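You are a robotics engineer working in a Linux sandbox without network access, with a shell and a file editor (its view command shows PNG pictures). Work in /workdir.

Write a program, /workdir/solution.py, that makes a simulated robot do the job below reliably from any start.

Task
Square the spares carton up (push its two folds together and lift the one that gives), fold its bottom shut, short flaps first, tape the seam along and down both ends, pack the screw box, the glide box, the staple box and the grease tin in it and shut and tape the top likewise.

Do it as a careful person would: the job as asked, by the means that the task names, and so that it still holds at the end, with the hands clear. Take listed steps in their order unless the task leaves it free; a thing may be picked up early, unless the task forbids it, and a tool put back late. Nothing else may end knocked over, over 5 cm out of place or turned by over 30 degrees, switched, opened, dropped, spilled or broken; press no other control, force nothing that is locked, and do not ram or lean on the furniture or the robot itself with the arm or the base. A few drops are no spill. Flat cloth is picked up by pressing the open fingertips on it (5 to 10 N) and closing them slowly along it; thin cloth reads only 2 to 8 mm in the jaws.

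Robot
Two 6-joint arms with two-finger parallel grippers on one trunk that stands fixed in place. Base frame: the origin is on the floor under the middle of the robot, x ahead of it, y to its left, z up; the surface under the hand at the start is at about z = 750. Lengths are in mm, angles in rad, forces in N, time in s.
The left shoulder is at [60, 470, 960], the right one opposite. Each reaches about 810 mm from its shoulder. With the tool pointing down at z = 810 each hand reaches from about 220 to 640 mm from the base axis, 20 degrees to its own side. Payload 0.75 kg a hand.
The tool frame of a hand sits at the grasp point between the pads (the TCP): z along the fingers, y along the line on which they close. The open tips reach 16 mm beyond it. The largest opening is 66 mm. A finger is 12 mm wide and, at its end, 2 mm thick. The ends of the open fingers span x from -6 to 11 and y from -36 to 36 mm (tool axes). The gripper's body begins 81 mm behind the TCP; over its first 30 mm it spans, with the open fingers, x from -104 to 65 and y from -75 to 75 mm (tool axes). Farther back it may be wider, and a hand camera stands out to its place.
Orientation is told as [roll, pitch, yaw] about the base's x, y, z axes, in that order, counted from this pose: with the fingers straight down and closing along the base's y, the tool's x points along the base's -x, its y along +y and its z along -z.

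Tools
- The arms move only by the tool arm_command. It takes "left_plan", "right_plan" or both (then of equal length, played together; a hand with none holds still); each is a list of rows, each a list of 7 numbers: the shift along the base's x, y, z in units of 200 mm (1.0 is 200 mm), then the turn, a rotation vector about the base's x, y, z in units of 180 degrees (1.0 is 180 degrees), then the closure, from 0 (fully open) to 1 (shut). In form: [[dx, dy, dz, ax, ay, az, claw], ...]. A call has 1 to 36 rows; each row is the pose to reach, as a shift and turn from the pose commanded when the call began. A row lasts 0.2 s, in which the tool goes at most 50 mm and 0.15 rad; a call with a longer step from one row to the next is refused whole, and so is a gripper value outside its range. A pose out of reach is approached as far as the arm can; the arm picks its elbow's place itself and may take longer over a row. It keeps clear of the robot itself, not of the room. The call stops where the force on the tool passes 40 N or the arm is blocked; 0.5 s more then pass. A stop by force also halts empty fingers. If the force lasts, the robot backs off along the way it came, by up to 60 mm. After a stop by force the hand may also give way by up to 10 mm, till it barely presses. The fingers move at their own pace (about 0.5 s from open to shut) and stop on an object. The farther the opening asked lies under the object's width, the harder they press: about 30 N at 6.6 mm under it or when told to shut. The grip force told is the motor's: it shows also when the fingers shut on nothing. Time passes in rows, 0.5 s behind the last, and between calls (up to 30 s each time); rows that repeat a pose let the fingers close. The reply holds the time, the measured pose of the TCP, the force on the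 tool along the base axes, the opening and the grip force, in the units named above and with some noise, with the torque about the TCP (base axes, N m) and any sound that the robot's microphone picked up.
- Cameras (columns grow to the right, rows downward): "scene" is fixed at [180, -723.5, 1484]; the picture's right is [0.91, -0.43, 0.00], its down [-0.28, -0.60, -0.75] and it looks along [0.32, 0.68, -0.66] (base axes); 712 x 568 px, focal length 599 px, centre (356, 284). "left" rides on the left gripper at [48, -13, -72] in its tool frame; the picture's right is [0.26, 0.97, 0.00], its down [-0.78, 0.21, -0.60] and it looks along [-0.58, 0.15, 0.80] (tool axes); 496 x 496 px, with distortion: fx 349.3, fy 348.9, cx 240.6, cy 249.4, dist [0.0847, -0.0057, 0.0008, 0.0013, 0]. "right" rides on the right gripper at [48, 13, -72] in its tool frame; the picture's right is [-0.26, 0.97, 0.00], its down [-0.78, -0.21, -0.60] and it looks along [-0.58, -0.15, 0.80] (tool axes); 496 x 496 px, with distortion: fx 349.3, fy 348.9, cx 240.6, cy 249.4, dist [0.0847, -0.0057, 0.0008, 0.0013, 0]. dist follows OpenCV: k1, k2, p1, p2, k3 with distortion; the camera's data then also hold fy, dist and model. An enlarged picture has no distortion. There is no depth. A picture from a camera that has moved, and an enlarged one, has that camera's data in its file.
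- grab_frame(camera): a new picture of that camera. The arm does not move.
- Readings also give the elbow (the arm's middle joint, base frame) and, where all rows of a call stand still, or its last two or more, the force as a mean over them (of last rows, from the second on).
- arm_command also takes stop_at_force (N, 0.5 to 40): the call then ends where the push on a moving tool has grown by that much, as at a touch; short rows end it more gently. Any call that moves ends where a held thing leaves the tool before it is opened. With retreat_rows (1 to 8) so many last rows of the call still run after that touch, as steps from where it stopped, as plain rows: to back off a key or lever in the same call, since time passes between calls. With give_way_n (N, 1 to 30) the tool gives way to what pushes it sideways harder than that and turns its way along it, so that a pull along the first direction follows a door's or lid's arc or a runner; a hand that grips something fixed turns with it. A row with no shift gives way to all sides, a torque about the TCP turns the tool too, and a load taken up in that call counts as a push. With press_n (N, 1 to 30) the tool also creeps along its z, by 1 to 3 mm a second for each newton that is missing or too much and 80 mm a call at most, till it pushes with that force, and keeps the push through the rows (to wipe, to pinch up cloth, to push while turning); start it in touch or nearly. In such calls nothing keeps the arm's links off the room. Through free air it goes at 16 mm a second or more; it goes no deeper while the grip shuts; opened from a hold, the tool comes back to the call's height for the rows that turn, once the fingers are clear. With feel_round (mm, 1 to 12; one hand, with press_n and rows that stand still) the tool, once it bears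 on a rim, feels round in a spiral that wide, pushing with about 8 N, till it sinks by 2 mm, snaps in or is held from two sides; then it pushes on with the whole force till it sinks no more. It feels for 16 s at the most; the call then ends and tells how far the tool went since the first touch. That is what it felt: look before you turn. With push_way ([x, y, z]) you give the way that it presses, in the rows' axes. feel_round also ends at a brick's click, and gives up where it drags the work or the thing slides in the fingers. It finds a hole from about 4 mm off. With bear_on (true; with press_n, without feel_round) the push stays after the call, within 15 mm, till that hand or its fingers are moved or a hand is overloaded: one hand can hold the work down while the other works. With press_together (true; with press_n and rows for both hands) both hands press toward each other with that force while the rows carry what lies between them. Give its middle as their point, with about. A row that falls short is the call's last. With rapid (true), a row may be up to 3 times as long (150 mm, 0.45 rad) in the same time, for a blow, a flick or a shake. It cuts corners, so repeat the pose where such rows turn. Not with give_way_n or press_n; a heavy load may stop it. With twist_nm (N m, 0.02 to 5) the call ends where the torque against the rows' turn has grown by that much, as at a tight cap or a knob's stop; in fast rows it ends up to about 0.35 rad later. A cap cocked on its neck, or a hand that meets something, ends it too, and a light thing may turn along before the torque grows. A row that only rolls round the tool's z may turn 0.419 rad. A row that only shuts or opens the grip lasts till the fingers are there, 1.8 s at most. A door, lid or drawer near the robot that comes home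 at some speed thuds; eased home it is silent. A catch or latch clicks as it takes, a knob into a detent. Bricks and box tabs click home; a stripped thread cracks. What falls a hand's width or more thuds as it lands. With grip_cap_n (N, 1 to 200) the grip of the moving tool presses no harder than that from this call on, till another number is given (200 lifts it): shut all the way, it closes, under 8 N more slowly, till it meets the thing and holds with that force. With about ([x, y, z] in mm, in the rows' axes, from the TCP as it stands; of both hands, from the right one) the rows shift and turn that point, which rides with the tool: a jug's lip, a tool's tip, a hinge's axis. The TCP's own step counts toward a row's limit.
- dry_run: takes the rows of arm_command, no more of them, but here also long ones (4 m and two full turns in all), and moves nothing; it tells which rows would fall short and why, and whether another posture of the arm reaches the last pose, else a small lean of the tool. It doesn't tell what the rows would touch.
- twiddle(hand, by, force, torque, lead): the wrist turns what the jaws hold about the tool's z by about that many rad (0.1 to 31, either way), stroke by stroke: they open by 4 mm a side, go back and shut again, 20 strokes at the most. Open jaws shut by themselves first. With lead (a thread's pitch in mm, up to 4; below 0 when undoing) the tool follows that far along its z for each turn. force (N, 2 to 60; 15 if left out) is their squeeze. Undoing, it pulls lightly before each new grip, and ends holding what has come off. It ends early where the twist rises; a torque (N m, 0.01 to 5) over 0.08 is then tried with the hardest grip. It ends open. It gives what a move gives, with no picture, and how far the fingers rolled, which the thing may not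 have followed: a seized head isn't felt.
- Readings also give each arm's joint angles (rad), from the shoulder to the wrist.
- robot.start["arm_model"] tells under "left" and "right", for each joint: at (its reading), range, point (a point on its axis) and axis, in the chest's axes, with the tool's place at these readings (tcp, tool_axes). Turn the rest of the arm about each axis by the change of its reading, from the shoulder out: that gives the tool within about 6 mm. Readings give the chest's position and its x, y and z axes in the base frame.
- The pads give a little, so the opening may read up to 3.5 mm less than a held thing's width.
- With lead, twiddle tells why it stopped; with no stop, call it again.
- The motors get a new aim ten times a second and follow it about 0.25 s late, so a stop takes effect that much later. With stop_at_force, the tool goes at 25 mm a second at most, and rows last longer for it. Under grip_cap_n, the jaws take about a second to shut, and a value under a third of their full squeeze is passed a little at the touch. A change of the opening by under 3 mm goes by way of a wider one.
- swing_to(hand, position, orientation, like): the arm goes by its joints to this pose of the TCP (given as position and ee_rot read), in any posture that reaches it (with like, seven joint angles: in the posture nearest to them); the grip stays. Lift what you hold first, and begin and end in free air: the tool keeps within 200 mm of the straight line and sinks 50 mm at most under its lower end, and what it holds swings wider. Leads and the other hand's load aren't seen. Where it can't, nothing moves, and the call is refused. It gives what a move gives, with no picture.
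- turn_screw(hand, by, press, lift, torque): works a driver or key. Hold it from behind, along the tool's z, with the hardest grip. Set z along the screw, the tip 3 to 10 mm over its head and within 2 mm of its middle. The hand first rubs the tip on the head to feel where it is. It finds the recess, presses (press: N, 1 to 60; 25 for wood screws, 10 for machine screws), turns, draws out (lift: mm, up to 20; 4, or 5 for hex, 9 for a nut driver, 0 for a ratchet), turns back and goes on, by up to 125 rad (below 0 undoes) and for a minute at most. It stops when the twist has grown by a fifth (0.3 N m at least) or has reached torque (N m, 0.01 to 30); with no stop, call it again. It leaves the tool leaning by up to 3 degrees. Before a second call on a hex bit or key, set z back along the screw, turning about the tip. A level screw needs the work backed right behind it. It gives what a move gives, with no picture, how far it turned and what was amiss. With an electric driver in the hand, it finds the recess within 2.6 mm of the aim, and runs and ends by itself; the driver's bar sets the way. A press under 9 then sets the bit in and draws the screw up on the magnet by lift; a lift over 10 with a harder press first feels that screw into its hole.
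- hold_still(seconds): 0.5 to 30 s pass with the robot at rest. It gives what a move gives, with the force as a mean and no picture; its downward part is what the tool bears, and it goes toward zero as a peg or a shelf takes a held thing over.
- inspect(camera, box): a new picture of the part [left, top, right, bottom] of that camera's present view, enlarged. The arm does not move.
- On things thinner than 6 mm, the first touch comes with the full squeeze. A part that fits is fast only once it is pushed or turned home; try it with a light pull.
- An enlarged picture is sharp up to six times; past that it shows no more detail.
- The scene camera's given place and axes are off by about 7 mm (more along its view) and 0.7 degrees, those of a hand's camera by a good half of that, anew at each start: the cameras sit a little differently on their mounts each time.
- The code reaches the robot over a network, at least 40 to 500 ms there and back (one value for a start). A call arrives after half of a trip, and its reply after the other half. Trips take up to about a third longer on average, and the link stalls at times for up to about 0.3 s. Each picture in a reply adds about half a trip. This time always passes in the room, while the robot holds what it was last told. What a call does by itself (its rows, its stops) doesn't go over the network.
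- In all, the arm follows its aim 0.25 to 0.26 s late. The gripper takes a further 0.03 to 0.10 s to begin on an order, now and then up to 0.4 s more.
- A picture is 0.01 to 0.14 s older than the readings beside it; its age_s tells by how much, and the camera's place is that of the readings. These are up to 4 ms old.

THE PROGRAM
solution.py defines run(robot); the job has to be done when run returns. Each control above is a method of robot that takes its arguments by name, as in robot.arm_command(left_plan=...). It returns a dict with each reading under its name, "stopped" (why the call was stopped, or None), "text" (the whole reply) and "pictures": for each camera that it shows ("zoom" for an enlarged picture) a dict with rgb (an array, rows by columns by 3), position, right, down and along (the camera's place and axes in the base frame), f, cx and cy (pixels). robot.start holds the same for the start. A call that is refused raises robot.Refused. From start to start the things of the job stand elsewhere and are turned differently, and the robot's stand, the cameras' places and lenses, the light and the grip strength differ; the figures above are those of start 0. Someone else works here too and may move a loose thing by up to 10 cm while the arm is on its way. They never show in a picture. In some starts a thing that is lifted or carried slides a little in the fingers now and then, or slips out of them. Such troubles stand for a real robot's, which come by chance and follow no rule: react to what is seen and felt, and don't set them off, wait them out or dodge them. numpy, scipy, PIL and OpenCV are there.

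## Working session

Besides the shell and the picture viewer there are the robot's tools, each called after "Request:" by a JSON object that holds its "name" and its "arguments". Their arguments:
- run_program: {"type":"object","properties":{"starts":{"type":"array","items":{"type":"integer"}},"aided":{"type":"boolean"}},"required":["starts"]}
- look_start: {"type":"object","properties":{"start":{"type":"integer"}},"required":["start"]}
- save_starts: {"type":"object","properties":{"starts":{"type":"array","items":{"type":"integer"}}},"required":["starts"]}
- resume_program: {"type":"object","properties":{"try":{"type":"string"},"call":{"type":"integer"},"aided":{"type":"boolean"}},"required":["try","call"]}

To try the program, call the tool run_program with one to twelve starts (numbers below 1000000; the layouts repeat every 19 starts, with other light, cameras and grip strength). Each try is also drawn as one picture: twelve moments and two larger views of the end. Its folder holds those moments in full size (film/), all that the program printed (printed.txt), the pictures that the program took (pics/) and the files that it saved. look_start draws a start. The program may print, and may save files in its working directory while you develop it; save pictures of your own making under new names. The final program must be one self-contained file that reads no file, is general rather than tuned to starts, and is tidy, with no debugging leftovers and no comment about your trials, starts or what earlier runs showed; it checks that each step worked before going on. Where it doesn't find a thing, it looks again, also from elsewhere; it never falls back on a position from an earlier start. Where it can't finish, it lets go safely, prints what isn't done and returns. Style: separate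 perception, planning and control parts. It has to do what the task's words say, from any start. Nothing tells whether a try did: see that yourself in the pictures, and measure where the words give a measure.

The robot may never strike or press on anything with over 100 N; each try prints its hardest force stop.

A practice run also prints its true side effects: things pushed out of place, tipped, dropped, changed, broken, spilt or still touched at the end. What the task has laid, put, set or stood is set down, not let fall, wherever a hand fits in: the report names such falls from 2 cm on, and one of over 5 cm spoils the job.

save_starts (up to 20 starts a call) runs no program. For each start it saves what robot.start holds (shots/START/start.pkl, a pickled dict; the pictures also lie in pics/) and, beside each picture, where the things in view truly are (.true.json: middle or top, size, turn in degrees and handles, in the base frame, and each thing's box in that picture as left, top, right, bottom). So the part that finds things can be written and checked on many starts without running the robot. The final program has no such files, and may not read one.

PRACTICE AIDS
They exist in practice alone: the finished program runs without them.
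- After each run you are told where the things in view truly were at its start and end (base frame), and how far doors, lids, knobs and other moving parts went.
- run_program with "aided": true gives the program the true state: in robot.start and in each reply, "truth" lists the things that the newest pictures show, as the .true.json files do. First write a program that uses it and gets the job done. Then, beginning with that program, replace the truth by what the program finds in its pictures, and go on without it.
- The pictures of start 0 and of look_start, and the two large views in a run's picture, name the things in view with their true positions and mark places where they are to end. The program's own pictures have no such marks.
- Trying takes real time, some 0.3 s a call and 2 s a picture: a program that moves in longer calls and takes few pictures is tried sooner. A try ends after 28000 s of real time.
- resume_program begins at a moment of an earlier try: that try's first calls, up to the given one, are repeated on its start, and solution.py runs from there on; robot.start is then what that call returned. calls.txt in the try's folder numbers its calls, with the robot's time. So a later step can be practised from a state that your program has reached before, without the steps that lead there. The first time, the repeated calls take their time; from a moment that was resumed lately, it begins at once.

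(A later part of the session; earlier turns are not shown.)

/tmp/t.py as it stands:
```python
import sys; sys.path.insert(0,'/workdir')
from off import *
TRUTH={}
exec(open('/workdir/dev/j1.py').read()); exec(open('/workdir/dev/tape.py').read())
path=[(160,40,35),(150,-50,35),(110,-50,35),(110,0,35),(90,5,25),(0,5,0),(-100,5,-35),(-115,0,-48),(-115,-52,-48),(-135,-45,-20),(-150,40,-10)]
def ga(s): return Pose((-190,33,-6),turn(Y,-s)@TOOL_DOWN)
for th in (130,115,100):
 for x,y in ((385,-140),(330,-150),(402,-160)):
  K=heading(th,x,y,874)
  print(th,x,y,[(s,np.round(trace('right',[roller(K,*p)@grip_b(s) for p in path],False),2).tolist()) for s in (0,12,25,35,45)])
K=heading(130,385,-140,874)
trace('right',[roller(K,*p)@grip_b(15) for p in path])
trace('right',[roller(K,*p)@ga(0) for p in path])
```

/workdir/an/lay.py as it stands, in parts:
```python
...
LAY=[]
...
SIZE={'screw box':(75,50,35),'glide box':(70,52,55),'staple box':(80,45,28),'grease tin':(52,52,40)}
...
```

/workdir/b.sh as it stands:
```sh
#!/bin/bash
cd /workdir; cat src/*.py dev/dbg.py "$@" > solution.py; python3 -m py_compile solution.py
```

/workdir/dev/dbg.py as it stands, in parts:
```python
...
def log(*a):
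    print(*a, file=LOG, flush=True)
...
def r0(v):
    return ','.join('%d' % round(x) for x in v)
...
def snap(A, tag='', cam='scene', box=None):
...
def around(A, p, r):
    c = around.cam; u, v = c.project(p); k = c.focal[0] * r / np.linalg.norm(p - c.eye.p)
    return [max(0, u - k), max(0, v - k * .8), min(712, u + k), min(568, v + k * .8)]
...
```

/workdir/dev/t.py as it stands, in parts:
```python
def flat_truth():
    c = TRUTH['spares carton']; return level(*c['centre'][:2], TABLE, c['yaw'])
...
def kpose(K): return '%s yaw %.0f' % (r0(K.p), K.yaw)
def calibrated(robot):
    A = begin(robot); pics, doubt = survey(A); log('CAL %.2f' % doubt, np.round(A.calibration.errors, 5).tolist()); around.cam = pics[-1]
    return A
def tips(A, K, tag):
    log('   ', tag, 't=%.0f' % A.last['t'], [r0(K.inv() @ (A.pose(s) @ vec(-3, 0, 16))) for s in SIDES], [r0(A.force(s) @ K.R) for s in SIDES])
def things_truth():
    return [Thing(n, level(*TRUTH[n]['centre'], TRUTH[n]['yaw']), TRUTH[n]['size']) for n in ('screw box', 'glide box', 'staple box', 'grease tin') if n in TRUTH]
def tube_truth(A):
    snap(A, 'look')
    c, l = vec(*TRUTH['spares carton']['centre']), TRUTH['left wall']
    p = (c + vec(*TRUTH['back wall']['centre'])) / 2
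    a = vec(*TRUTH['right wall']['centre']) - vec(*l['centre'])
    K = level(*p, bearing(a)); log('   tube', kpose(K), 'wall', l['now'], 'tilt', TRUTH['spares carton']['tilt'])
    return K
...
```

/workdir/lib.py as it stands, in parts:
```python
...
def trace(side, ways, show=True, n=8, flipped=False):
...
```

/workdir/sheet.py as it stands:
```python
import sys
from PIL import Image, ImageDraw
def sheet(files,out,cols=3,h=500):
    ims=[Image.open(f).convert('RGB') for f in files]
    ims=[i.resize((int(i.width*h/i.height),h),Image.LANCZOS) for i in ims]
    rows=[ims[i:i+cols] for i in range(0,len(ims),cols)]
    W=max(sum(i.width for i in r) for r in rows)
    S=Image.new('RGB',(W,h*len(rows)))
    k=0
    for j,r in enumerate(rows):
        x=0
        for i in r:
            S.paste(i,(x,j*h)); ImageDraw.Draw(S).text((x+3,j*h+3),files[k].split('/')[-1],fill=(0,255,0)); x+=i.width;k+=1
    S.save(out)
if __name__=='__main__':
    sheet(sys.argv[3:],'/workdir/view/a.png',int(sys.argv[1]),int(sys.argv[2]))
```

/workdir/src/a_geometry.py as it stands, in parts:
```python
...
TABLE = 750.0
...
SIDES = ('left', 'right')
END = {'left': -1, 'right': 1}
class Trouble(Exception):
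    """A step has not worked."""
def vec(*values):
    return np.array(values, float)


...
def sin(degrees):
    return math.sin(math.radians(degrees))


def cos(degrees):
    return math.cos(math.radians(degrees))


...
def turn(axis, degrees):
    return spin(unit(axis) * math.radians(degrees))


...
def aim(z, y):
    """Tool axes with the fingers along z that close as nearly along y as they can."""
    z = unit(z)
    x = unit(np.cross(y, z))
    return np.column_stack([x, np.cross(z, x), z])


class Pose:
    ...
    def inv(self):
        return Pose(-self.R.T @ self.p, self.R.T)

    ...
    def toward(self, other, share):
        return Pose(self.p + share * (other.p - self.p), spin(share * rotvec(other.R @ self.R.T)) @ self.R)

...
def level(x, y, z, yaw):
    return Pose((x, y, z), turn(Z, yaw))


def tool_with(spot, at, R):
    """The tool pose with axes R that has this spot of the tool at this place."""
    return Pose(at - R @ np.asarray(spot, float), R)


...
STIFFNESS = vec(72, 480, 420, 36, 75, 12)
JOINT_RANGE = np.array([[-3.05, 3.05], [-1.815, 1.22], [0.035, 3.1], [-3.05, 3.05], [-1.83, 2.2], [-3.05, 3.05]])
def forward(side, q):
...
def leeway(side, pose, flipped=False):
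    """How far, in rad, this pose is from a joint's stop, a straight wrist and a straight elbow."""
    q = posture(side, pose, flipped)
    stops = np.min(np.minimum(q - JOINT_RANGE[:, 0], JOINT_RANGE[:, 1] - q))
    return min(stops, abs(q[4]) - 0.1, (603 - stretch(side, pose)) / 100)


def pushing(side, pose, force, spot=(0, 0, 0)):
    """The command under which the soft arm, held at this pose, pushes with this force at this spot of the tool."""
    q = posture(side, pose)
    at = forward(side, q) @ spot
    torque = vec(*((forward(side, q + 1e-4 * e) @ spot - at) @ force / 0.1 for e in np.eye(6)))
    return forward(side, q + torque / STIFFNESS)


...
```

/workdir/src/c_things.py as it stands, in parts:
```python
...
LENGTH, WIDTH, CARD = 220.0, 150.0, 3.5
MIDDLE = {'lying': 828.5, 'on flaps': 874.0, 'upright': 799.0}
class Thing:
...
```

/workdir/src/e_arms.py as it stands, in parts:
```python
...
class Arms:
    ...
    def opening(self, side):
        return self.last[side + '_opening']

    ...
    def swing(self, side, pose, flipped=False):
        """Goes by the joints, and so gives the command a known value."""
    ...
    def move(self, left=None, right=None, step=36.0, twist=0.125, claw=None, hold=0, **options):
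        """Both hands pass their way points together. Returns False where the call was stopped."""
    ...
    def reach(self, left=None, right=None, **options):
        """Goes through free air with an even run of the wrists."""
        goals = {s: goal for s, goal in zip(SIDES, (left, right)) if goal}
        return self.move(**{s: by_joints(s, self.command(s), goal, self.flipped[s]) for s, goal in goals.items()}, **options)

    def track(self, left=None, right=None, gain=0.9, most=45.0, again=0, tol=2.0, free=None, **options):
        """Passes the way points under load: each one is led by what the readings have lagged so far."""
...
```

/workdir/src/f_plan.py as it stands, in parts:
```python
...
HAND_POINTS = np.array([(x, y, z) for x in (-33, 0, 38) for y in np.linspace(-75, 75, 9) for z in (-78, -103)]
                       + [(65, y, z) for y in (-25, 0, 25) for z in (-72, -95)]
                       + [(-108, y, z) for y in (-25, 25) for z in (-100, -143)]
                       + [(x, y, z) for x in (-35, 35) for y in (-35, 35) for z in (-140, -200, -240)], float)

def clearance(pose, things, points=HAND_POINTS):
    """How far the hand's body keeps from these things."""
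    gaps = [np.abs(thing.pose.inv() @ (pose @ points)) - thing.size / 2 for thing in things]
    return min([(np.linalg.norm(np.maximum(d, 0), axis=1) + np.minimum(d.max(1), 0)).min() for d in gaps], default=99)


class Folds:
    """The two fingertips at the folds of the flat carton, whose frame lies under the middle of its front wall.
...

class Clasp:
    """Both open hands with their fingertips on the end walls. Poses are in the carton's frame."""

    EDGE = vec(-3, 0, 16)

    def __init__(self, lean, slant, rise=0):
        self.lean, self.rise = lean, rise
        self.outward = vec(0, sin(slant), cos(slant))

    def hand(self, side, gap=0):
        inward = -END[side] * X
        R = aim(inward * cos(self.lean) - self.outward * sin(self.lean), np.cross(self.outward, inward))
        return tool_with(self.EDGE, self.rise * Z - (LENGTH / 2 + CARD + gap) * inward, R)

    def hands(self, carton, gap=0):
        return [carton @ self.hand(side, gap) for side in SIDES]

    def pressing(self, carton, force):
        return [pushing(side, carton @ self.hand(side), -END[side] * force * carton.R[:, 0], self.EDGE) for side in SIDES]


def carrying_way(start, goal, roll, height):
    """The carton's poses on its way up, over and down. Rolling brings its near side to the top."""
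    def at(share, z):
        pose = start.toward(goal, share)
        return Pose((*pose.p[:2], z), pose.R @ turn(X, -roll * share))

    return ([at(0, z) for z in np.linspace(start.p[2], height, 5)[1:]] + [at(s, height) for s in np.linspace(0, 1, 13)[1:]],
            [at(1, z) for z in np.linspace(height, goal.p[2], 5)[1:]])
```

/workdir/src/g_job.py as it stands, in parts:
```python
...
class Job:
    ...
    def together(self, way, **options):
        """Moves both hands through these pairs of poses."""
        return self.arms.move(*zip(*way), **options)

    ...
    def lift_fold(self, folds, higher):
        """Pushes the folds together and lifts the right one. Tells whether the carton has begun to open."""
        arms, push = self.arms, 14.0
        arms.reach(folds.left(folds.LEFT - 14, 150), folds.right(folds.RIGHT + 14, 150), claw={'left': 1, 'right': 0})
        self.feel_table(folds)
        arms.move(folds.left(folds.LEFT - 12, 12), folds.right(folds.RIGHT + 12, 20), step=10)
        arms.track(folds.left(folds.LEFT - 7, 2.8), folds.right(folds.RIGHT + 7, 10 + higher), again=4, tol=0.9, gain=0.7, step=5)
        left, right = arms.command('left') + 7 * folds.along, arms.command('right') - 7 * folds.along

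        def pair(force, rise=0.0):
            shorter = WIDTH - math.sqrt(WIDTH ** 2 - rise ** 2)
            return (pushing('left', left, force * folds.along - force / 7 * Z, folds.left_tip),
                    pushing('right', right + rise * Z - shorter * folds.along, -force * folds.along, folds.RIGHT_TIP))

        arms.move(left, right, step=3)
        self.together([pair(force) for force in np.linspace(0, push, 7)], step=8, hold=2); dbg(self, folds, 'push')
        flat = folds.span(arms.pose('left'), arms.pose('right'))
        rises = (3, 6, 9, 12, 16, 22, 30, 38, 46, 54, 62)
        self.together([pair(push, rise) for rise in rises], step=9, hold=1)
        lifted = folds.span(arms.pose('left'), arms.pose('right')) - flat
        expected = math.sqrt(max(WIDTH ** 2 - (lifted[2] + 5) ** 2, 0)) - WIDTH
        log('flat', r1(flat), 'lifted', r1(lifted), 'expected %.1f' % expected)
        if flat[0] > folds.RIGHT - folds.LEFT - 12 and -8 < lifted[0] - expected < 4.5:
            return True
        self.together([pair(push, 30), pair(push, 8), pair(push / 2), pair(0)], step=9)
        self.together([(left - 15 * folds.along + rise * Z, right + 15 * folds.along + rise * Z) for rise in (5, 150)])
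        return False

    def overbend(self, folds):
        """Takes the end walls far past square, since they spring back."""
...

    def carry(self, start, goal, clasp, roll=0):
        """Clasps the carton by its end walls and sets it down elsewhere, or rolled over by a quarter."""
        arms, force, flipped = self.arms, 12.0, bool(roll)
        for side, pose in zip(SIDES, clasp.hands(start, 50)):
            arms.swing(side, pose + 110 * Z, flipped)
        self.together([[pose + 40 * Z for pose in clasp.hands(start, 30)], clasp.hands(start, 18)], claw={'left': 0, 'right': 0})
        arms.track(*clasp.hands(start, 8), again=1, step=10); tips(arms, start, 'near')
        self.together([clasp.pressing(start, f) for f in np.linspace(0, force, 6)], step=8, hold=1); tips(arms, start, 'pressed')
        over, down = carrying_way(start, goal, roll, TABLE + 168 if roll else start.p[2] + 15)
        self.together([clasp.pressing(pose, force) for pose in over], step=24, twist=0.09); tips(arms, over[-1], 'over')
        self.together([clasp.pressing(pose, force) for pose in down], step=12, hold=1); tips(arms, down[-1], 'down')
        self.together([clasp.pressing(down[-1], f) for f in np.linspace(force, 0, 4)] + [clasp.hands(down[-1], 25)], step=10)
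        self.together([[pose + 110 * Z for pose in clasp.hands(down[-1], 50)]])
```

```bash
cd /workdir && python3 - <<'EOF'
p='src/f_plan.py'; s=open(p).read()
a=s.index('class Clasp:')
s=s[:a]+'''class Clasp:
    """Both open hands with their fingertips on the carton's end walls, wrists flipped.

    The hands stand out from the walls toward the slant: 0 is up, and below 0 toward the robot."""

    EDGE, LEAN = vec(-3, 0, 16), 35

    def __init__(self, slant, spot):
        self.outward, self.spot = vec(0, sin(slant), cos(slant)), vec(0, *spot)

    def hand(self, side, gap=0):
        inward = -END[side] * X
        R = aim(inward * cos(self.LEAN) - self.outward * sin(self.LEAN), np.cross(self.outward, inward))
        return tool_with(self.EDGE, self.spot - (LENGTH / 2 + CARD + gap) * inward, R)

    def hands(self, carton, gap=0):
        return [carton @ self.hand(side, gap) for side in SIDES]

    def pressing(self, carton, force):
        return [pushing(side, carton @ self.hand(side), -END[side] * force * carton.R[:, 0], self.EDGE) for side in SIDES]

    def hardship(self, carton, things):
        """Grows where the hands come near the table, these things or the ends of their reach."""
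        return sum(300 * max(0, 0.2 - leeway(side, pose, True)) + max(0, 18 - clearance(pose, things))
                   + max(0, TABLE + 18 - (pose @ HAND_POINTS)[:, 2].min())
                   for gap in (0, 25) for side, pose in zip(SIDES, self.hands(carton, gap)))


class Carrying:
    """The way of the clasped carton to the best of some goals. A roll brings its near side to the top."""

    def __init__(self, start, goals, roll, things):
        self.start, self.roll = start, roll
        self.height = TABLE + 168 if roll else start.p[2] + 15
        spot = (-15, 30) if abs(start.p[2] - MIDDLE['lying']) < 12 else (-25 if roll else 0, 10)

        def cost(choice):
            rank, self.goal, self.clasp = choice
            return rank + sum(self.clasp.hardship(pose, things) for pose in (start, self.at(0.5, self.height), self.at(1, self.goal.p[2])))

        slants = (-45, -55, -35, -65) if roll else (-35, -45, -25)
        choices = [(i + j, goal, Clasp(slant, spot)) for i, goal in enumerate(goals) for j, slant in enumerate(slants)]
        best = min(choices, key=cost)
        self.cost = cost(best)

    def at(self, share, z):
        pose = self.start.toward(self.goal, share)
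        return Pose((*pose.p[:2], z), pose.R @ turn(X, -self.roll * share))

    def over(self):
        return ([self.at(0, z) for z in np.linspace(self.start.p[2], self.height, 5)[1:]]
                + [self.at(share, self.height) for share in np.linspace(0, 1, 13)[1:]])

    def down(self):
        return [self.at(1, z) for z in np.linspace(self.height, self.goal.p[2], 5)[1:]]


def finger(box, side, at, lean, roll=0, tip=0, swing=0, tilt=0):
    """A fingertip over the standing carton, the hand leaning back over its own end.

    The place is given toward the hand's own end, toward its own long flap (left: far, right: near) and up from the
    walls' middle. Unrolled, the jaws close across the seam; tip picks the finger of open jaws."""
    end = END[side]
    inward = -end * turn(Z, swing) @ box.R[:, 0]
    R = aim(inward * sin(lean) - Z * cos(lean), np.cross(Z, inward)) @ turn(Z, roll) @ turn(Y, -tilt)
    return tool_with((3, tip, 16), box @ (end * at[0], -end * at[1], at[2]), R)


def on_short_flap(box, side, a, z, lean, tip=33):
    """Jaws that close along the seam, with the inner fingertip, or the middle of both, at this place."""
    return finger(box, side, (a, -16, z), lean, 90, tip, 0, 12)


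def on_long_flap(box, side, angle, radius=62):
    """The shut hand where it bends its long flap to this angle."""
    return finger(box, side, (-6 + max(angle, 0) / 6, 77 - radius * sin(angle), 50 + radius * cos(angle)), 50)


'''
s=s.replace('''def clearance(''','''def clearance(''')
open(p,'w').write(s)
p='src/a_geometry.py'; s=open(p).read()
s=s.replace("    return forward(side, q + torque / STIFFNESS)","    q = q + torque / STIFFNESS\n    return forward(side, np.r_[q[0], min(q[1], JOINT_RANGE[1, 1]), max(q[2], 0.3), q[3:]])")
open(p,'w').write(s)
p='src/g_job.py'; s=open(p).read()
s=s.replace("arms, push = self.arms, 14.0","arms, push = self.arms, 15.0").replace("10 + higher","9 + higher").replace("- force / 7 * Z","- force / 10 * Z")
a=s.index('    def carry(')
s=s[:a]+'''    def carry(self, way):
        """Clasps the carton by its end walls and sets it down elsewhere, or rolled over by a quarter."""
        arms, clasp, start, force = self.arms, way.clasp, way.start, 12.0
        for side, pose in zip(SIDES, clasp.hands(start, 50)):
            arms.swing(side, pose + 110 * Z, flipped=True)
        self.together([[pose + 40 * Z for pose in clasp.hands(start, 30)], clasp.hands(start, 18)], claw={'left': 0, 'right': 0})
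        arms.track(*clasp.hands(start, 8), again=1, step=10); tips(arms, start, 'near')
        self.together([clasp.pressing(start, f) for f in np.linspace(0, force, 6)], step=8, hold=1); tips(arms, start, 'pressed')
        self.together([clasp.pressing(pose, force) for pose in way.over()], step=24, twist=0.09)
        self.together([clasp.pressing(pose, force) for pose in way.down()], step=12, hold=1)
        end = way.down()[-1]; tips(arms, end, 'down')
        self.together([clasp.pressing(end, f) for f in np.linspace(force, 0, 4)] + [clasp.hands(end, 25)], step=10)
        self.together([[pose + 110 * Z for pose in clasp.hands(end, 50)]])

    def fold_short_flaps(self, box):
        """Pushes each short flap down inside and pinches it toward its wall, so that it springs back to level."""
        arms = self.arms
        for side in SIDES:
            arms.swing(side, on_short_flap(box, side, 160, 170, 32))
        arms.move(claw={'left': 0, 'right': 0})
        way = [(135, 108, 30), (100, 106, 28), (70, 92, 24), (66, 60, 18), (66, 8, 15)]
        arms.track(*([on_short_flap(box, side, *point) for point in way] for side in SIDES), step=14); look(self, box, 'short', 33)
        arms.move(*(on_short_flap(box, side, 107, 0, 14, 0) for side in SIDES), step=8, claw={'left': 0.72, 'right': 0.72}, hold=3); look(self, box, 'pinch')
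        arms.move(*(on_short_flap(box, side, 72, 25, 15) for side in SIDES), step=10, claw={'left': 0, 'right': 0})
        arms.move(*([on_short_flap(box, side, 72, 75, 24), on_short_flap(box, side, 85, 150, 34)] for side in SIDES), step=30); look(self, box, 'up')

    def fold_long_flaps(self, box):
        """Bends both long flaps in at once, so that the pushes cancel."""
        arms = self.arms
        arms.reach(*(on_long_flap(box, side, -26) + 60 * Z for side in SIDES), claw={'left': 1, 'right': 1})
        arms.track(*(on_long_flap(box, side, -22) for side in SIDES), again=1)
        for top in (35, 70, 105):
            arms.move(*([on_long_flap(box, side, angle) for angle in range(top - 35, top + 1, 7)] for side in SIDES), step=10, hold=1); look(self, box, 'long')
        arms.move(*(finger(box, side, (25, 30, 130), 50) for side in SIDES), step=20, hold=1); look(self, box, 'off')


'''
open(p,'w').write(s)
EOF
cat >> dev/t.py <<'EOF'
def look(J, K, tag, y=0, cam='scene'):
    A = J.arms; snap(A, tag, cam, box=around(A, K.p + vec(0, 0, 50), 220) if cam == 'scene' else None)
    log('     tips', [r0(K.inv() @ (A.pose(s) @ vec(3, y, 16))) for s in SIDES], 'F', [r0(A.force(s) @ K.R) for s in SIDES], 'o', r0([A.opening(s) for s in SIDES]))
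def goals(x0, z): return [level(np.clip(x0 - 15, 335, 410) - dx, y, z, yaw) for y in (-140, -165, -190, -215) for dx, yaw in ((0, -90), (15, -82))]
def squared(A, J):
    for higher in (0, -1.2, 1.2, 0):
        F = Folds(flat_truth(), things_truth())
        if J.lift_fold(F, higher): break
        snap(A, 'fail')
    else: raise Trouble('flat')
    J.overbend(F); return tube_truth(A)
EOF
cat > an/roll.py <<'EOF'
exec(open('/workdir/an/lay.py').read().split("if __name__")[0])
exec(open('dev/t.py').read())
for n,T in enumerate(LAY):
    c=T['spares carton']; K=level(*c['centre'][:2],828,c['yaw']); x0=K.p[0]
    th=[Thing(k,level(*T[k]['centre'],T[k]['yaw']),T[k]['size']) for k in SIZE]
    W=lambda z:[level(np.clip(x0-30,330,402),y,z,-50) for y in (-150,-175,-200)]
    out=[]
    for g,roll in ((goals(x0,874),90),(W(874),0),(goals(x0,828.5),90),(goals(x0,799),90),(W(799),0)):
        w=Carrying(K,g,roll,th); K=w.goal
        P=w.over()+w.down(); t=[trace(s,[p@w.clasp.hand(s) for p in P],False,3,True) for s in SIDES]
        out.append('%s s%d c%d l%.2f/%.2f f%.2f'%(K.p[1].round(),np.degrees(np.arcsin(w.clasp.outward[1])).round(),w.cost,t[0][0],t[1][0],max(t[0][1],t[1][1])))
    print(n,' | '.join(out))
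EOF
time python3 an/roll.py
```

```text
0 -140.0 s-45 c0 l0.24/0.19 f0.11 | -150.0 s-35 c0 l0.16/0.37 f0.12 | -140.0 s-35 c17 l-0.04/0.11 f5.10 | -140.0 s-65 c4 l0.18/0.40 f0.19 | -150.0 s-35 c0 l0.34/0.38 f0.07
1 -140.0 s-45 c0 l0.17/0.19 f0.19 | -150.0 s-35 c0 l0.16/0.37 f0.12 | -140.0 s-35 c17 l-0.05/0.11 f5.09 | -140.0 s-55 c2 l0.15/0.18 f0.19 | -150.0 s-35 c0 l0.36/0.39 f0.05
2 -140.0 s-45 c0 l0.40/0.28 f0.15 | -150.0 s-35 c0 l0.23/0.46 f0.10 | -140.0 s-65 c4 l-0.07/0.39 f2.92 | -140.0 s-45 c0 l0.02/0.28 f0.44 | -150.0 s-35 c0 l0.43/0.48 f0.06
3 -140.0 s-45 c0 l0.19/0.28 f0.18 | -150.0 s-35 c0 l0.23/0.46 f0.10 | -140.0 s-65 c4 l-0.07/0.39 f2.92 | -140.0 s-45 c0 l0.02/0.28 f0.44 | -150.0 s-35 c0 l0.43/0.48 f0.06
4 -140.0 s-45 c0 l0.30/0.21 f0.12 | -150.0 s-35 c0 l0.18/0.40 f0.11 | -140.0 s-35 c2 l-0.06/0.13 f4.87 | -140.0 s-55 c1 l0.17/0.32 f0.20 | -150.0 s-35 c0 l0.36/0.44 f0.07
5 -140.0 s-45 c0 l0.24/0.19 f0.12 | -150.0 s-35 c0 l0.16/0.37 f0.12 | -140.0 s-35 c17 l-0.04/0.11 f5.10 | -140.0 s-55 c2 l0.15/0.18 f0.19 | -150.0 s-35 c0 l0.36/0.38 f0.05
6 -140.0 s-45 c5 l0.08/0.19 f0.26 | -150.0 s-35 c0 l0.16/0.37 f0.12 | -140.0 s-35 c25 l-0.05/0.11 f5.09 | -140.0 s-45 c50 l0.17/0.08 f0.18 | -150.0 s-25 c50 l0.27/0.37 f0.06
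7 -140.0 s-45 c0 l0.16/0.24 f0.18 | -150.0 s-35 c0 l0.19/0.42 f0.11 | -140.0 s-35 c8 l-0.07/0.16 f4.48 | -165.0 s-55 c3 l0.15/0.30 f0.21 | -150.0 s-35 c7 l0.34/0.48 f0.07
8 -140.0 s-45 c0 l0.18/0.23 f0.19 | -150.0 s-35 c0 l0.19/0.42 f0.11 | -140.0 s-35 c7 l-0.07/0.15 f4.46 | -215.0 s-55 c14 l0.10/0.12 f0.23 | -150.0 s-35 c1 l0.24/0.47 f0.06
9 -140.0 s-45 c0 l0.32/0.28 f0.14 | -150.0 s-35 c0 l0.23/0.46 f0.10 | -140.0 s-65 c4 l-0.07/0.39 f2.92 | -140.0 s-45 c0 l0.02/0.28 f0.44 | -150.0 s-35 c0 l0.43/0.48 f0.06
10 -140.0 s-45 c0 l0.28/0.28 f0.14 | -150.0 s-35 c0 l0.23/0.46 f0.10 | -140.0 s-65 c4 l-0.07/0.39 f2.92 | -140.0 s-45 c0 l0.02/0.28 f0.44 | -150.0 s-35 c0 l0.43/0.48 f0.06
11 -140.0 s-45 c0 l0.24/0.26 f0.16 | -150.0 s-35 c0 l0.21/0.45 f0.10 | -140.0 s-65 c4 l-0.09/0.36 f3.64 | -165.0 s-55 c3 l0.03/0.32 f0.39 | -150.0 s-25 c4 l0.28/0.50 f0.08
12 -140.0 s-45 c0 l0.37/0.24 f0.15 | -150.0 s-35 c0 l0.20/0.43 f0.11 | -215.0 s-65 c12 l-0.01/0.23 f5.73 | -140.0 s-45 c0 l-0.08/0.24 f1.42 | -150.0 s-35 c0 l0.39/0.49 f0.07
13 -140.0 s-45 c0 l0.20/0.19 f0.19 | -150.0 s-35 c0 l0.16/0.37 f0.12 | -140.0 s-35 c17 l-0.04/0.11 f5.10 | -140.0 s-55 c2 l0.15/0.18 f0.19 | -150.0 s-35 c0 l0.36/0.38 f0.05
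14 -140.0 s-45 c0 l0.32/0.28 f0.14 | -150.0 s-35 c0 l0.23/0.46 f0.10 | -140.0 s-65 c4 l-0.07/0.39 f2.92 | -140.0 s-45 c0 l0.02/0.28 f0.44 | -150.0 s-35 c0 l0.43/0.48 f0.06
15 -140.0 s-45 c0 l0.09/0.27 f0.25 | -150.0 s-35 c0 l0.22/0.45 f0.10 | -140.0 s-65 c4 l-0.09/0.37 f3.14 | -140.0 s-45 c0 l0.02/0.27 f0.41 | -150.0 s-25 c20 l0.32/0.51 f0.07
16 -140.0 s-45 c0 l0.25/0.20 f0.14 | -150.0 s-35 c0 l0.16/0.38 f0.12 | -140.0 s-35 c11 l-0.06/0.12 f5.12 | -140.0 s-55 c2 l0.15/0.19 f0.19 | -150.0 s-35 c0 l0.37/0.41 f0.05
17 -140.0 s-45 c0 l0.22/0.25 f0.17 | -150.0 s-35 c0 l0.20/0.43 f0.11 | -190.0 s-65 c9 l-0.04/0.27 f5.51 | -190.0 s-45 c5 l-0.08/0.08 f1.43 | -150.0 s-35 c0 l0.31/0.50 f0.05
18 -140.0 s-45 c0 l0.31/0.22 f0.14 | -150.0 s-35 c0 l0.18/0.40 f0.11 | -140.0 s-35 c2 l-0.06/0.14 f4.74 | -140.0 s-55 c1 l0.17/0.32 f0.20 | -150.0 s-35 c0 l0.37/0.45 f0.07
real	0m22.612s
user	0m22.372s
sys	0m0.116s
```

```bash
cd /workdir && python3 - <<'EOF'
p='src/f_plan.py'; s=open(p).read()
a=s.index('class Carrying:'); b=s.index('def finger(')
s=s[:a]+'''class Bench:
    """The free strip of the table, known from where the flat carton lay."""

    WORK_YAW = -50

    def __init__(self, flat):
        self.middle = flat.p[0]
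        self.work_x = np.clip(self.middle - 30, 330, 402)
        self.rolling = level(np.clip(self.middle + 25, 360, 400), -135, TABLE + 168, -92)

    def work_places(self, z):
        """The seam points at the left shoulder: so the right arm can take the tape gun over both ends."""
        return [level(self.work_x, y, z, self.WORK_YAW) for y in (-150, -175, -200)]

    def resting_places(self, z):
        return [level(self.work_x, y, z, yaw) for yaw in (-70, -88) for y in (-140, -170, -200)]

    def is_work_place(self, box):
        return abs(box.p[0] - self.work_x) < 16 and -220 < box.p[1] < -125 and abs(box.yaw - self.WORK_YAW) < 6


class Carrying:
    """The way of the clasped carton to the best of some goals. With a place to roll at, its near side comes to the top."""

    def __init__(self, start, goals, things, rolling=None):
        self.start, self.rolling = start, rolling
        spot = (-15, 30) if abs(start.p[2] - MIDDLE['lying']) < 12 else (-25 if rolling else 0, 10)
        costs = {}
        for j, slant in enumerate((-45, -55, -35, -65) if rolling else (-35, -45, -25)):
            clasp = Clasp(slant, spot)
            first = clasp.hardship(start, things)
            for i, goal in enumerate(goals):
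                costs[clasp, goal] = 2 * (i + j) + first + clasp.hardship(self.rolled(goal, 1), things)
        self.clasp, self.goal = min(costs, key=costs.get)
        self.cost = costs[self.clasp, self.goal]
        self.end = self.rolled(self.goal, 1)

    def rolled(self, pose, share):
        return Pose(pose.p, pose.R @ turn(X, -90 * share)) if self.rolling else pose

    def over(self):
        height = self.rolling.p[2] if self.rolling else self.start.p[2] + 15
        first, last = (pose + (height - pose.p[2]) * Z for pose in (self.start, self.end))
        rolls = [self.rolled(self.rolling, share) for share in np.linspace(0, 1, 7)] if self.rolling else []
        corners = [self.start, first, *rolls, last]
        return [a.toward(b, share) for a, b in zip(corners, corners[1:])
                for share in np.linspace(0, 1, 2 + int(a.gap(b)[1] / 0.1 + a.gap(b)[0] / 60))[1:]]

    def down(self):
        return [self.over()[-1].toward(self.end, share) for share in (0.3, 0.6, 0.85, 1)]


'''+s[b:]
s=s.replace("EDGE, LEAN = vec(-3, 0, 16), 35","EDGE, LEAN = vec(-3, 0, 16), 32")
open(p,'w').write(s)
p='src/g_job.py'; s=open(p).read()
s=s.replace("end = way.down()[-1]; tips","end = way.end; tips")
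open(p,'w').write(s)
EOF
cat > an/roll.py <<'EOF'
exec(open('/workdir/an/lay.py').read().split("if __name__")[0])
for n,T in enumerate(LAY):
    c=T['spares carton']; K=level(*c['centre'][:2],828,c['yaw']); B=Bench(K)
    th=[Thing(k,level(*T[k]['centre'],T[k]['yaw']),T[k]['size']) for k in SIZE]
    out=[]
    for z,roll in ((874,1),(874,0),(828.5,1),(799,1),(799,0)):
        if not roll and B.is_work_place(K): out.append('-'); continue
        g=B.work_places(z) if not roll else B.resting_places(z)[::-1] if z==828.5 else B.work_places(z)+B.resting_places(z)
        w=Carrying(K,g,th,B.rolling if roll else None); K=w.goal
        P=[w.start]+w.over()+w.down(); t=[trace(s,[p@w.clasp.hand(s) for p in P],False,2,True) for s in SIDES]
        out.append('%d/%d s%d c%d l%.2f/%.2f f%.2f'%(K.p[1].round(),round(K.yaw),np.degrees(np.arcsin(w.clasp.outward[1])).round(),w.cost,t[0][0],t[1][0],max(t[0][1],t[1][1])))
    print(n,' | '.join(out))
EOF
time python3 an/roll.py
```

```text
0 -140/-88 s-45 c12 l0.29/0.19 f0.14 | -150/-50 s-35 c0 l0.24/0.31 f0.23 | -170/-88 s-45 c2 l0.26/0.15 f0.21 | -140/-70 s-65 c18 l0.30/0.07 f0.14 | -150/-50 s-35 c0 l0.44/0.34 f0.13
1 -140/-88 s-45 c12 l0.26/0.19 f0.14 | -150/-50 s-35 c0 l0.24/0.31 f0.23 | -170/-88 s-45 c2 l0.26/0.16 f0.21 | -140/-88 s-55 c14 l0.25/0.28 f0.14 | -150/-50 s-35 c0 l0.42/0.35 f0.15
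2 -140/-88 s-45 c12 l0.27/0.27 f0.14 | -150/-50 s-35 c0 l0.30/0.40 f0.20 | -200/-88 s-45 c0 l0.29/0.18 f0.21 | -140/-70 s-55 c8 l0.27/0.10 f0.17 | -150/-50 s-35 c0 l0.46/0.48 f0.12
3 -140/-88 s-45 c12 l0.28/0.27 f0.14 | -150/-50 s-35 c0 l0.30/0.40 f0.20 | -200/-88 s-45 c0 l0.30/0.18 f0.19 | -140/-70 s-55 c8 l0.28/0.10 f0.14 | -150/-50 s-35 c0 l0.46/0.48 f0.12
4 -140/-88 s-45 c12 l0.29/0.22 f0.14 | -150/-50 s-35 c0 l0.26/0.34 f0.22 | -200/-88 s-45 c0 l0.25/0.13 f0.21 | -140/-70 s-65 c12 l0.30/0.12 f0.14 | -150/-50 s-35 c0 l0.45/0.40 f0.13
5 -140/-88 s-45 c12 l0.29/0.19 f0.14 | -150/-50 s-35 c0 l0.24/0.31 f0.23 | -170/-88 s-45 c2 l0.26/0.15 f0.21 | -140/-88 s-55 c14 l0.25/0.28 f0.14 | -150/-50 s-35 c0 l0.42/0.34 f0.15
6 -140/-88 s-45 c21 l0.16/0.19 f0.15 | -150/-50 s-35 c0 l0.24/0.31 f0.23 | -200/-88 s-55 c2 l0.26/0.20 f0.17 | -140/-88 s-55 c46 l0.24/0.28 f0.14 | -150/-50 s-35 c56 l0.42/0.35 f0.15
7 -140/-88 s-45 c12 l0.23/0.24 f0.14 | -150/-50 s-35 c0 l0.28/0.37 f0.21 | -200/-88 s-45 c0 l0.30/0.15 f0.19 | -170/-88 s-55 c16 l0.28/0.28 f0.18 | -150/-50 s-25 c10 l0.34/0.42 f0.17
8 -140/-88 s-45 c12 l0.28/0.23 f0.14 | -150/-50 s-35 c0 l0.27/0.36 f0.21 | -200/-88 s-45 c0 l0.29/0.15 f0.22 | -200/-88 s-55 c21 l0.22/0.23 f0.18 | -150/-50 s-35 c16 l0.34/0.43 f0.15
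9 -140/-88 s-45 c12 l0.27/0.27 f0.15 | -150/-50 s-35 c0 l0.30/0.40 f0.20 | -200/-88 s-45 c0 l0.29/0.18 f0.20 | -140/-70 s-55 c8 l0.27/0.10 f0.16 | -150/-50 s-35 c0 l0.46/0.48 f0.12
10 -140/-88 s-45 c12 l0.27/0.27 f0.15 | -150/-50 s-35 c0 l0.30/0.40 f0.20 | -200/-88 s-45 c0 l0.29/0.18 f0.21 | -140/-70 s-55 c8 l0.27/0.10 f0.16 | -150/-50 s-35 c0 l0.46/0.48 f0.12
11 -140/-88 s-45 c12 l0.29/0.26 f0.14 | -150/-50 s-35 c0 l0.29/0.39 f0.20 | -200/-88 s-45 c0 l0.30/0.17 f0.20 | -200/-88 s-45 c16 l0.17/0.17 f0.17 | -150/-50 s-35 c0 l0.36/0.47 f0.14
12 -140/-88 s-45 c12 l0.29/0.24 f0.17 | -150/-50 s-35 c0 l0.28/0.37 f0.21 | -200/-88 s-45 c0 l0.30/0.15 f0.20 | -140/-88 s-45 c12 l0.16/0.24 f0.16 | -150/-50 s-35 c0 l0.46/0.45 f0.14
13 -140/-88 s-45 c12 l0.29/0.19 f0.14 | -150/-50 s-35 c0 l0.24/0.31 f0.23 | -170/-88 s-45 c2 l0.26/0.15 f0.21 | -140/-88 s-55 c14 l0.25/0.28 f0.14 | -150/-50 s-35 c0 l0.42/0.34 f0.15
14 -140/-88 s-45 c12 l0.27/0.27 f0.15 | -150/-50 s-35 c0 l0.30/0.40 f0.20 | -200/-88 s-45 c0 l0.29/0.18 f0.20 | -140/-70 s-55 c8 l0.27/0.10 f0.16 | -150/-50 s-35 c0 l0.46/0.48 f0.12
15 -140/-88 s-45 c12 l0.23/0.27 f0.14 | -150/-50 s-35 c0 l0.30/0.40 f0.20 | -200/-88 s-45 c0 l0.30/0.18 f0.19 | -170/-88 s-45 c14 l0.18/0.22 f0.17 | -150/-50 s-35 c0 l0.43/0.48 f0.15
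16 -140/-88 s-45 c12 l0.29/0.20 f0.14 | -150/-50 s-35 c0 l0.25/0.33 f0.22 | -200/-88 s-45 c0 l0.22/0.12 f0.21 | -140/-88 s-45 c12 l0.14/0.20 f0.14 | -150/-50 s-35 c0 l0.43/0.37 f0.15
17 -140/-88 s-45 c12 l0.29/0.25 f0.14 | -150/-50 s-35 c0 l0.29/0.38 f0.21 | -200/-88 s-45 c0 l0.30/0.16 f0.20 | -170/-70 s-65 c14 l0.30/0.13 f0.14 | -150/-50 s-35 c0 l0.46/0.46 f0.11
18 -140/-88 s-45 c12 l0.29/0.22 f0.15 | -150/-50 s-35 c0 l0.26/0.35 f0.22 | -200/-88 s-45 c0 l0.26/0.14 f0.21 | -140/-88 s-45 c12 l0.15/0.22 f0.19 | -150/-50 s-35 c0 l0.45/0.41 f0.15
real	0m13.045s
user	0m12.967s
sys	0m0.072s
```

```bash
cd /workdir && cat > dev/x1.py <<'EOF'
def run(robot):
    A = calibrated(robot); J = Job(A, None); C = flat_truth(); B = Bench(C); log(kpose(C))
    K = squared(A, J)
    J.carry(Carrying(K, B.resting_places(874), things_truth(), B.rolling)); K = tube_truth(A)
    J.carry(Carrying(K, B.work_places(874), things_truth())); K = tube_truth(A); log('want', B.work_x)
    J.fold_short_flaps(K); K = tube_truth(A)
    J.fold_long_flaps(K); K = tube_truth(A)
EOF
./b.sh dev/t.py dev/x1.py
cat > l.sh <<'EOF'
#!/bin/bash
# l.sh [lines] : logs of the last run, all starts
cd /workdir; n=$(ls runs | tail -1 | cut -d_ -f1); for d in runs/${n}_*; do echo "== $d $(tail -1 $d/calls.txt | cut -c1-30)"; grep -v '^CAL' $d/log.txt | tail -n ${1:-999} | cut -c1-${W:-170}; tail -n 4 $d/printed.txt | cut -c1-200; done; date
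EOF
chmod +x l.sh
```

```text
(no output)
```

Request:
{"name": "run_program", "arguments": {"starts": [3,6], "aided": true}}

```text
start 3: the program ran to its end; ended at 199 s after 103 calls; force stops 0; side effects: none; picture: runs/057_start3/film.png
truly, at the start (base frame, mm): spares carton middle [350.0, -94.0, 752.0], turned -89.0 degrees; screw box middle [411.0, 369.0, 771.0], turned -161.0 degrees; spares carton inside top [308.0, -95.0, 828.0], turned -89.0 degrees; glide box middle [358.0, 240.0, 781.0], turned -161.0 degrees; staple box middle [324.0, 336.0, 768.0], turned -161.0 degrees; grease tin middle [445.0, 270.0, 774.0], turned -161.0 degrees; spares carton left bottom flap middle [267.0, -61.0, 758.0], turned to 0.0 degrees (shut 90.0, open 0.0); spares carton left wall middle [349.0, -59.0, 758.0], turned to 2.0 degrees (shut 90.0, open 0.0); spares carton front bottom flap middle [264.0, -96.0, 752.0], turned to 0.0 degrees (shut 90.0, open 0.0); picking tray middle [384.0, 304.0, 757.0], turned -161.0 degrees; spares carton left top flap middle [431.0, -57.0, 758.0], turned to 0.0 degrees (shut 90.0, open 0.0); spares carton front top flap middle [436.0, -92.0, 752.0], turned to 0.0 degrees (shut 90.0, open 0.0); spares carton back bottom flap middle [268.0, -246.0, 761.0], turned to 0.0 degrees (shut 90.0, open 0.0); spares carton back wall middle [354.0, -244.0, 761.0], turned to 178.0 degrees (shut 90.0, open 0.0); spares carton right bottom flap middle [272.0, -281.0, 754.0], turned to -0.0 degrees (shut 90.0, open 0.0); spares carton right wall middle [355.0, -279.0, 754.0], turned to 2.0 degrees (shut 90.0, open 0.0)
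truly, at the end (base frame, mm): spares carton middle [280.0, -205.0, 874.0], turned -48.0 degrees; screw box middle [411.0, 369.0, 771.0], turned -161.0 degrees; glide box middle [358.0, 240.0, 781.0], turned -161.0 degrees; staple box middle [324.0, 336.0, 768.0], turned -161.0 degrees; grease tin middle [445.0, 270.0, 774.0], turned -161.0 degrees; spares carton front bottom flap middle [301.0, -186.0, 948.0], turned to 47.4 degrees (shut 90.0, open 0.0); spares carton back bottom flap middle [376.0, -124.0, 948.0], turned to 46.9 degrees (shut 90.0, open 0.0); spares carton right bottom flap middle [388.0, -209.0, 919.0], turned to 88.5 degrees (shut 90.0, open 0.0); spares carton left bottom flap middle [288.0, -101.0, 919.0], turned to 88.5 degrees (shut 90.0, open 0.0); spares carton back wall middle [397.0, -105.0, 874.0], turned to 91.7 degrees (shut 90.0, open 0.0); spares carton right wall middle [413.0, -238.0, 874.0], turned to 88.3 degrees (shut 90.0, open 0.0); spares carton left wall middle [263.0, -72.0, 874.0], turned to 88.3 degrees (shut 90.0, open 0.0); spares carton front top flap middle [281.0, -204.0, 788.0], turned to 1.4 degrees (shut 90.0, open 0.0); spares carton right top flap middle [413.0, -238.0, 792.0], turned to -0.0 degrees (shut 90.0, open 0.0); spares carton back top flap middle [396.0, -105.0, 788.0], turned to 1.5 degrees (shut 90.0, open 0.0); spares carton left top flap middle [263.0, -72.0, 792.0], turned to -0.0 degrees (shut 90.0, open 0.0)
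truly, parts that move: spares carton left bottom flap turns from 90 (shut) to 0 (open) degrees: 0 at the start, 0 to 164.2 on the way, 88.5 at the end; spares carton left wall turns from 90 (shut) to 0 (open) degrees: 2 at the start, 2 to 135 on the way, 88.3 at the end; spares carton front bottom flap turns from 90 (shut) to 0 (open) degrees: 0 at the start, 0 to 90.3 on the way, 47.4 at the end; spares carton left top flap turns from 90 (shut) to 0 (open) degrees: 0 at the start, 0 to 0 on the way, -0 at the end; spares carton front top flap turns from 90 (shut) to 0 (open) degrees: 0 at the start, -0.2 to 1.4 on the way, 1.4 at the end; spares carton back bottom flap turns from 90 (shut) to 0 (open) degrees: 0 at the start, 0 to 90.3 on the way, 46.9 at the end; spares carton back wall turns from 90 (shut) to 0 (open) degrees: 178 at the start, 45 to 178 on the way, 91.7 at the end; spares carton right bottom flap turns from 90 (shut) to 0 (open) degrees: -0 at the start, -0 to 161.7 on the way, 88.5 at the end

start 6: the program ran to its end; ended at 183 s after 102 calls; force stops 0; side effects: none; picture: runs/057_start6/film.png
truly, at the start (base frame, mm): spares carton middle [429.0, -200.0, 752.0], turned -90.0 degrees; screw box middle [475.0, 156.0, 771.0], turned 166.0 degrees; spares carton inside top [387.0, -200.0, 828.0], turned -90.0 degrees; glide box middle [361.0, 78.0, 781.0], turned 166.0 degrees; staple box middle [386.0, 177.0, 768.0], turned 166.0 degrees; grease tin middle [450.0, 55.0, 774.0], turned 166.0 degrees; picking tray middle [418.0, 117.0, 757.0], turned 166.0 degrees; spares carton left bottom flap middle [347.0, -165.0, 758.0], turned to 0.0 degrees (shut 90.0, open 0.0); spares carton front bottom flap middle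 [343.0, -200.0, 752.0], turned to 0.0 degrees (shut 90.0, open 0.0); spares carton left wall middle [429.0, -165.0, 758.0], turned to 2.0 degrees (shut 90.0, open 0.0); spares carton back bottom flap middle [343.0, -350.0, 761.0], turned to 0.0 degrees (shut 90.0, open 0.0); spares carton back wall middle [429.0, -350.0, 761.0], turned to 178.0 degrees (shut 90.0, open 0.0); spares carton right bottom flap middle [347.0, -385.0, 754.0], turned to -0.0 degrees (shut 90.0, open 0.0); spares carton left top flap middle [512.0, -165.0, 758.0], turned to 0.0 degrees (shut 90.0, open 0.0); screw middle [636.0, -76.0, 821.0], turned -90.0 degrees; spares carton right wall middle [429.0, -385.0, 754.0], turned to 2.0 degrees (shut 90.0, open 0.0)
truly, at the end (base frame, mm): spares carton middle [350.0, -202.0, 874.0], turned -47.0 degrees; screw box middle [475.0, 156.0, 771.0], turned 166.0 degrees; glide box middle [361.0, 78.0, 781.0], turned 166.0 degrees; staple box middle [386.0, 177.0, 768.0], turned 166.0 degrees; grease tin middle [450.0, 55.0, 774.0], turned 166.0 degrees; spares carton front bottom flap middle [370.0, -183.0, 948.0], turned to 47.2 degrees (shut 90.0, open 0.0); spares carton back bottom flap middle [443.0, -118.0, 948.0], turned to 47.0 degrees (shut 90.0, open 0.0); spares carton right bottom flap middle [456.0, -205.0, 919.0], turned to 89.4 degrees (shut 90.0, open 0.0); spares carton left bottom flap middle [357.0, -96.0, 919.0], turned to 89.4 degrees (shut 90.0, open 0.0); spares carton back wall middle [463.0, -99.0, 874.0], turned to 90.4 degrees (shut 90.0, open 0.0); spares carton right wall middle [482.0, -233.0, 874.0], turned to 89.6 degrees (shut 90.0, open 0.0); spares carton left wall middle [331.0, -68.0, 874.0], turned to 89.6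 degrees (shut 90.0, open 0.0); spares carton front top flap middle [350.0, -202.0, 788.0], turned to 0.1 degrees (shut 90.0, open 0.0); spares carton right top flap middle [482.0, -233.0, 792.0], turned to -0.0 degrees (shut 90.0, open 0.0); spares carton back top flap middle [463.0, -100.0, 788.0], turned to 1.5 degrees (shut 90.0, open 0.0); spares carton left top flap middle [331.0, -68.0, 792.0], turned to 0.0 degrees (shut 90.0, open 0.0)
truly, parts that move: spares carton left bottom flap turns from 90 (shut) to 0 (open) degrees: 0 at the start, 0 to 164.1 on the way, 89.4 at the end; spares carton front bottom flap turns from 90 (shut) to 0 (open) degrees: 0 at the start, -1.4 to 90.7 on the way, 47.2 at the end; spares carton left wall turns from 90 (shut) to 0 (open) degrees: 2 at the start, 2 to 135 on the way, 89.6 at the end; spares carton back bottom flap turns from 90 (shut) to 0 (open) degrees: 0 at the start, -1.7 to 90.6 on the way, 47 at the end; spares carton back wall turns from 90 (shut) to 0 (open) degrees: 178 at the start, 45 to 178 on the way, 90.4 at the end; spares carton right bottom flap turns from 90 (shut) to 0 (open) degrees: -0 at the start, -0 to 164.2 on the way, 89.4 at the end; spares carton left top flap turns from 90 (shut) to 0 (open) degrees: 0 at the start, 0 to 0 on the way, 0 at the end; spares carton right wall turns from 90 (shut) to 0 (open) degrees: 2 at the start, 2 to 135 on the way, 89.6 at the end
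```

```bash
cd /workdir && ./l.sh 30; python3 sheet.py 4 330 $(ls runs/057_start3/v*.jpg | tail -12)
```

```text
== runs/057_start3 103 198.6 s grab_frame
    near t=119 ['-121,-15,28', '122,-15,29'] ['-3,-4,1', '2,1,-9']
    pressed t=121 ['-111,-18,30', '114,-14,30'] ['-18,-4,0', '13,0,-1']
    down t=130 ['-113,-12,27', '112,-17,31'] ['-12,-5,1', '12,-5,-1']
  snap 6 look lw=89 | ton 251,-144,874 y-88 t90
   tube 328,-142,874 yaw -88 wall 89.1 tilt 90
    near t=143 ['-121,0,8', '121,0,8'] ['-2,-1,-4', '1,-5,4']
    pressed t=146 ['-112,1,11', '113,-1,10'] ['-11,1,-2', '10,0,-8']
    down t=151 ['-112,2,10', '114,-1,11'] ['-10,0,6', '14,3,5']
  snap 7 look lw=89 | ton 272,-200,874 y-50 t90
   tube 332,-152,874 yaw -50 wall 88.7 tilt 90
want 330.0
  snap 8 short lbf=133 lw=88 rbf=125 | ton 273,-203,874 y-49 t90
     tips ['-66,-9,4', '57,16,7'] F ['3,-2,6', '-1,2,6'] o 66,66
      ! stopped stopped in row 4 (right hand): the held thing left the tool; the commanded pose is now the
  snap 9 pinch lbf=158 lw=85 rbf=162 | ton 269,-199,876 y-48 t89
     tips ['-107,-12,-4', '101,16,-2'] F ['19,-6,-2', '-3,-9,0'] o 18,22
  snap 10 up lbf=100 lw=87 rbf=100 | ton 274,-205,874 y-49 t90
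     tips ['-107,-19,142', '116,20,137'] F ['15,-5,2', '-5,-9,-3'] o 66,66
  snap 11 look lbf=100 lw=87 rbf=100 | ton 274,-205,874 y-49 t90
   tube 334,-157,874 yaw -49 wall 87.4 tilt 90
  snap 12 long bbf=16 fbf=30 lbf=89 lw=87 rbf=89 | ton 281,-204,874 y-48 t90
     tips ['14,71,119', '-1,-41,109'] F ['5,3,6', '-4,-12,3'] o 0,0
  snap 13 long bbf=57 fbf=63 lbf=89 lw=88 rbf=88 | ton 282,-203,874 y-48 t90
     tips ['5,37,85', '5,-17,80'] F ['2,3,8', '-3,-10,5'] o 0,0
  snap 14 long bbf=90 fbf=90 lbf=90 lw=88 rbf=90 | ton 280,-205,874 y-48 t90
     tips ['-5,16,52', '10,-11,54'] F ['3,-2,10', '1,3,19'] o 0,0
  snap 15 off bbf=47 fbf=47 lbf=88 lw=88 rbf=88 | ton 280,-205,874 y-48 t90
     tips ['-19,27,140', '26,-27,136'] F ['1,0,-5', '0,2,-5'] o 0,0
  snap 16 look bbf=47 fbf=47 lbf=88 lw=88 rbf=88 | ton 280,-205,874 y-48 t90
   tube 338,-155,874 yaw -48 wall 88.3 tilt 90
== runs/057_start6 102 182.8 s grab_frame
    near t=109 ['-121,-13,32', '122,-14,30'] ['-1,0,-7', '1,6,-9']
    pressed t=112 ['-113,-12,35', '116,-13,30'] ['-16,-2,3', '12,4,1']
    down t=121 ['-115,-15,32', '113,-22,33'] ['-15,-7,2', '15,-12,3']
  snap 6 look lw=88 | ton 324,-144,874 y-87 t90
   tube 400,-142,874 yaw -87 wall 88.3 tilt 90
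    near t=133 ['-122,1,9', '122,0,10'] ['0,0,-7', '0,7,-7']
    pressed t=135 ['-114,2,11', '115,0,8'] ['-15,-3,2', '13,-3,3']
    down t=140 ['-113,-1,11', '115,0,11'] ['-14,2,9', '14,1,4']
  snap 7 look lw=87 | ton 339,-200,874 y-48 t90
   tube 399,-152,874 yaw -48 wall 86.6 tilt 90
want 399.0
  snap 8 short lbf=137 lw=87 rbf=127 | ton 342,-202,874 y-48 t90
     tips ['-66,-8,3', '54,19,5'] F ['4,-2,7', '2,4,10'] o 66,66
      ! stopped stopped in row 6 (left hand): the held thing left the tool; the commanded pose is now the 
  snap 9 pinch lbf=164 lw=86 rbf=164 | ton 332,-202,876 y-49 t88
     tips ['-107,-14,-4', '103,17,-2'] F ['23,-6,-2', '0,2,-7'] o 21,21
  snap 10 up lbf=101 lw=87 rbf=102 | ton 336,-203,874 y-52 t90
     tips ['-110,-16,142', '116,20,137'] F ['17,-5,3', '-7,-12,-3'] o 66,66
  snap 11 look lbf=101 lw=87 rbf=102 | ton 336,-203,874 y-52 t90
   tube 398,-158,874 yaw -52 wall 87.4 tilt 90
  snap 12 long bbf=18 fbf=29 lbf=89 lw=88 rbf=89 | ton 349,-203,874 y-47 t90
     tips ['6,78,120', '-1,-39,110'] F ['23,2,6', '-5,-13,4'] o 0,0
  snap 13 long bbf=61 fbf=63 lbf=89 lw=90 rbf=89 | ton 350,-202,874 y-47 t90
     tips ['0,41,89', '5,-17,81'] F ['4,3,8', '-3,-10,5'] o 0,0
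  snap 14 long bbf=91 fbf=91 lbf=95 lw=90 rbf=95 | ton 350,-202,874 y-47 t90
     tips ['-5,17,58', '9,-10,57'] F ['13,-4,11', '3,6,20'] o 0,0
  snap 15 off bbf=47 fbf=47 lbf=89 lw=90 rbf=89 | ton 350,-202,874 y-47 t90
     tips ['-21,28,146', '26,-26,136'] F ['2,-1,-6', '0,1,-5'] o 0,0
  snap 16 look bbf=47 fbf=47 lbf=89 lw=90 rbf=89 | ton 350,-202,874 y-47 t90
   tube 406,-150,874 yaw -48 wall 89.6 tilt 90
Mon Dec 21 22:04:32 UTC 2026
```

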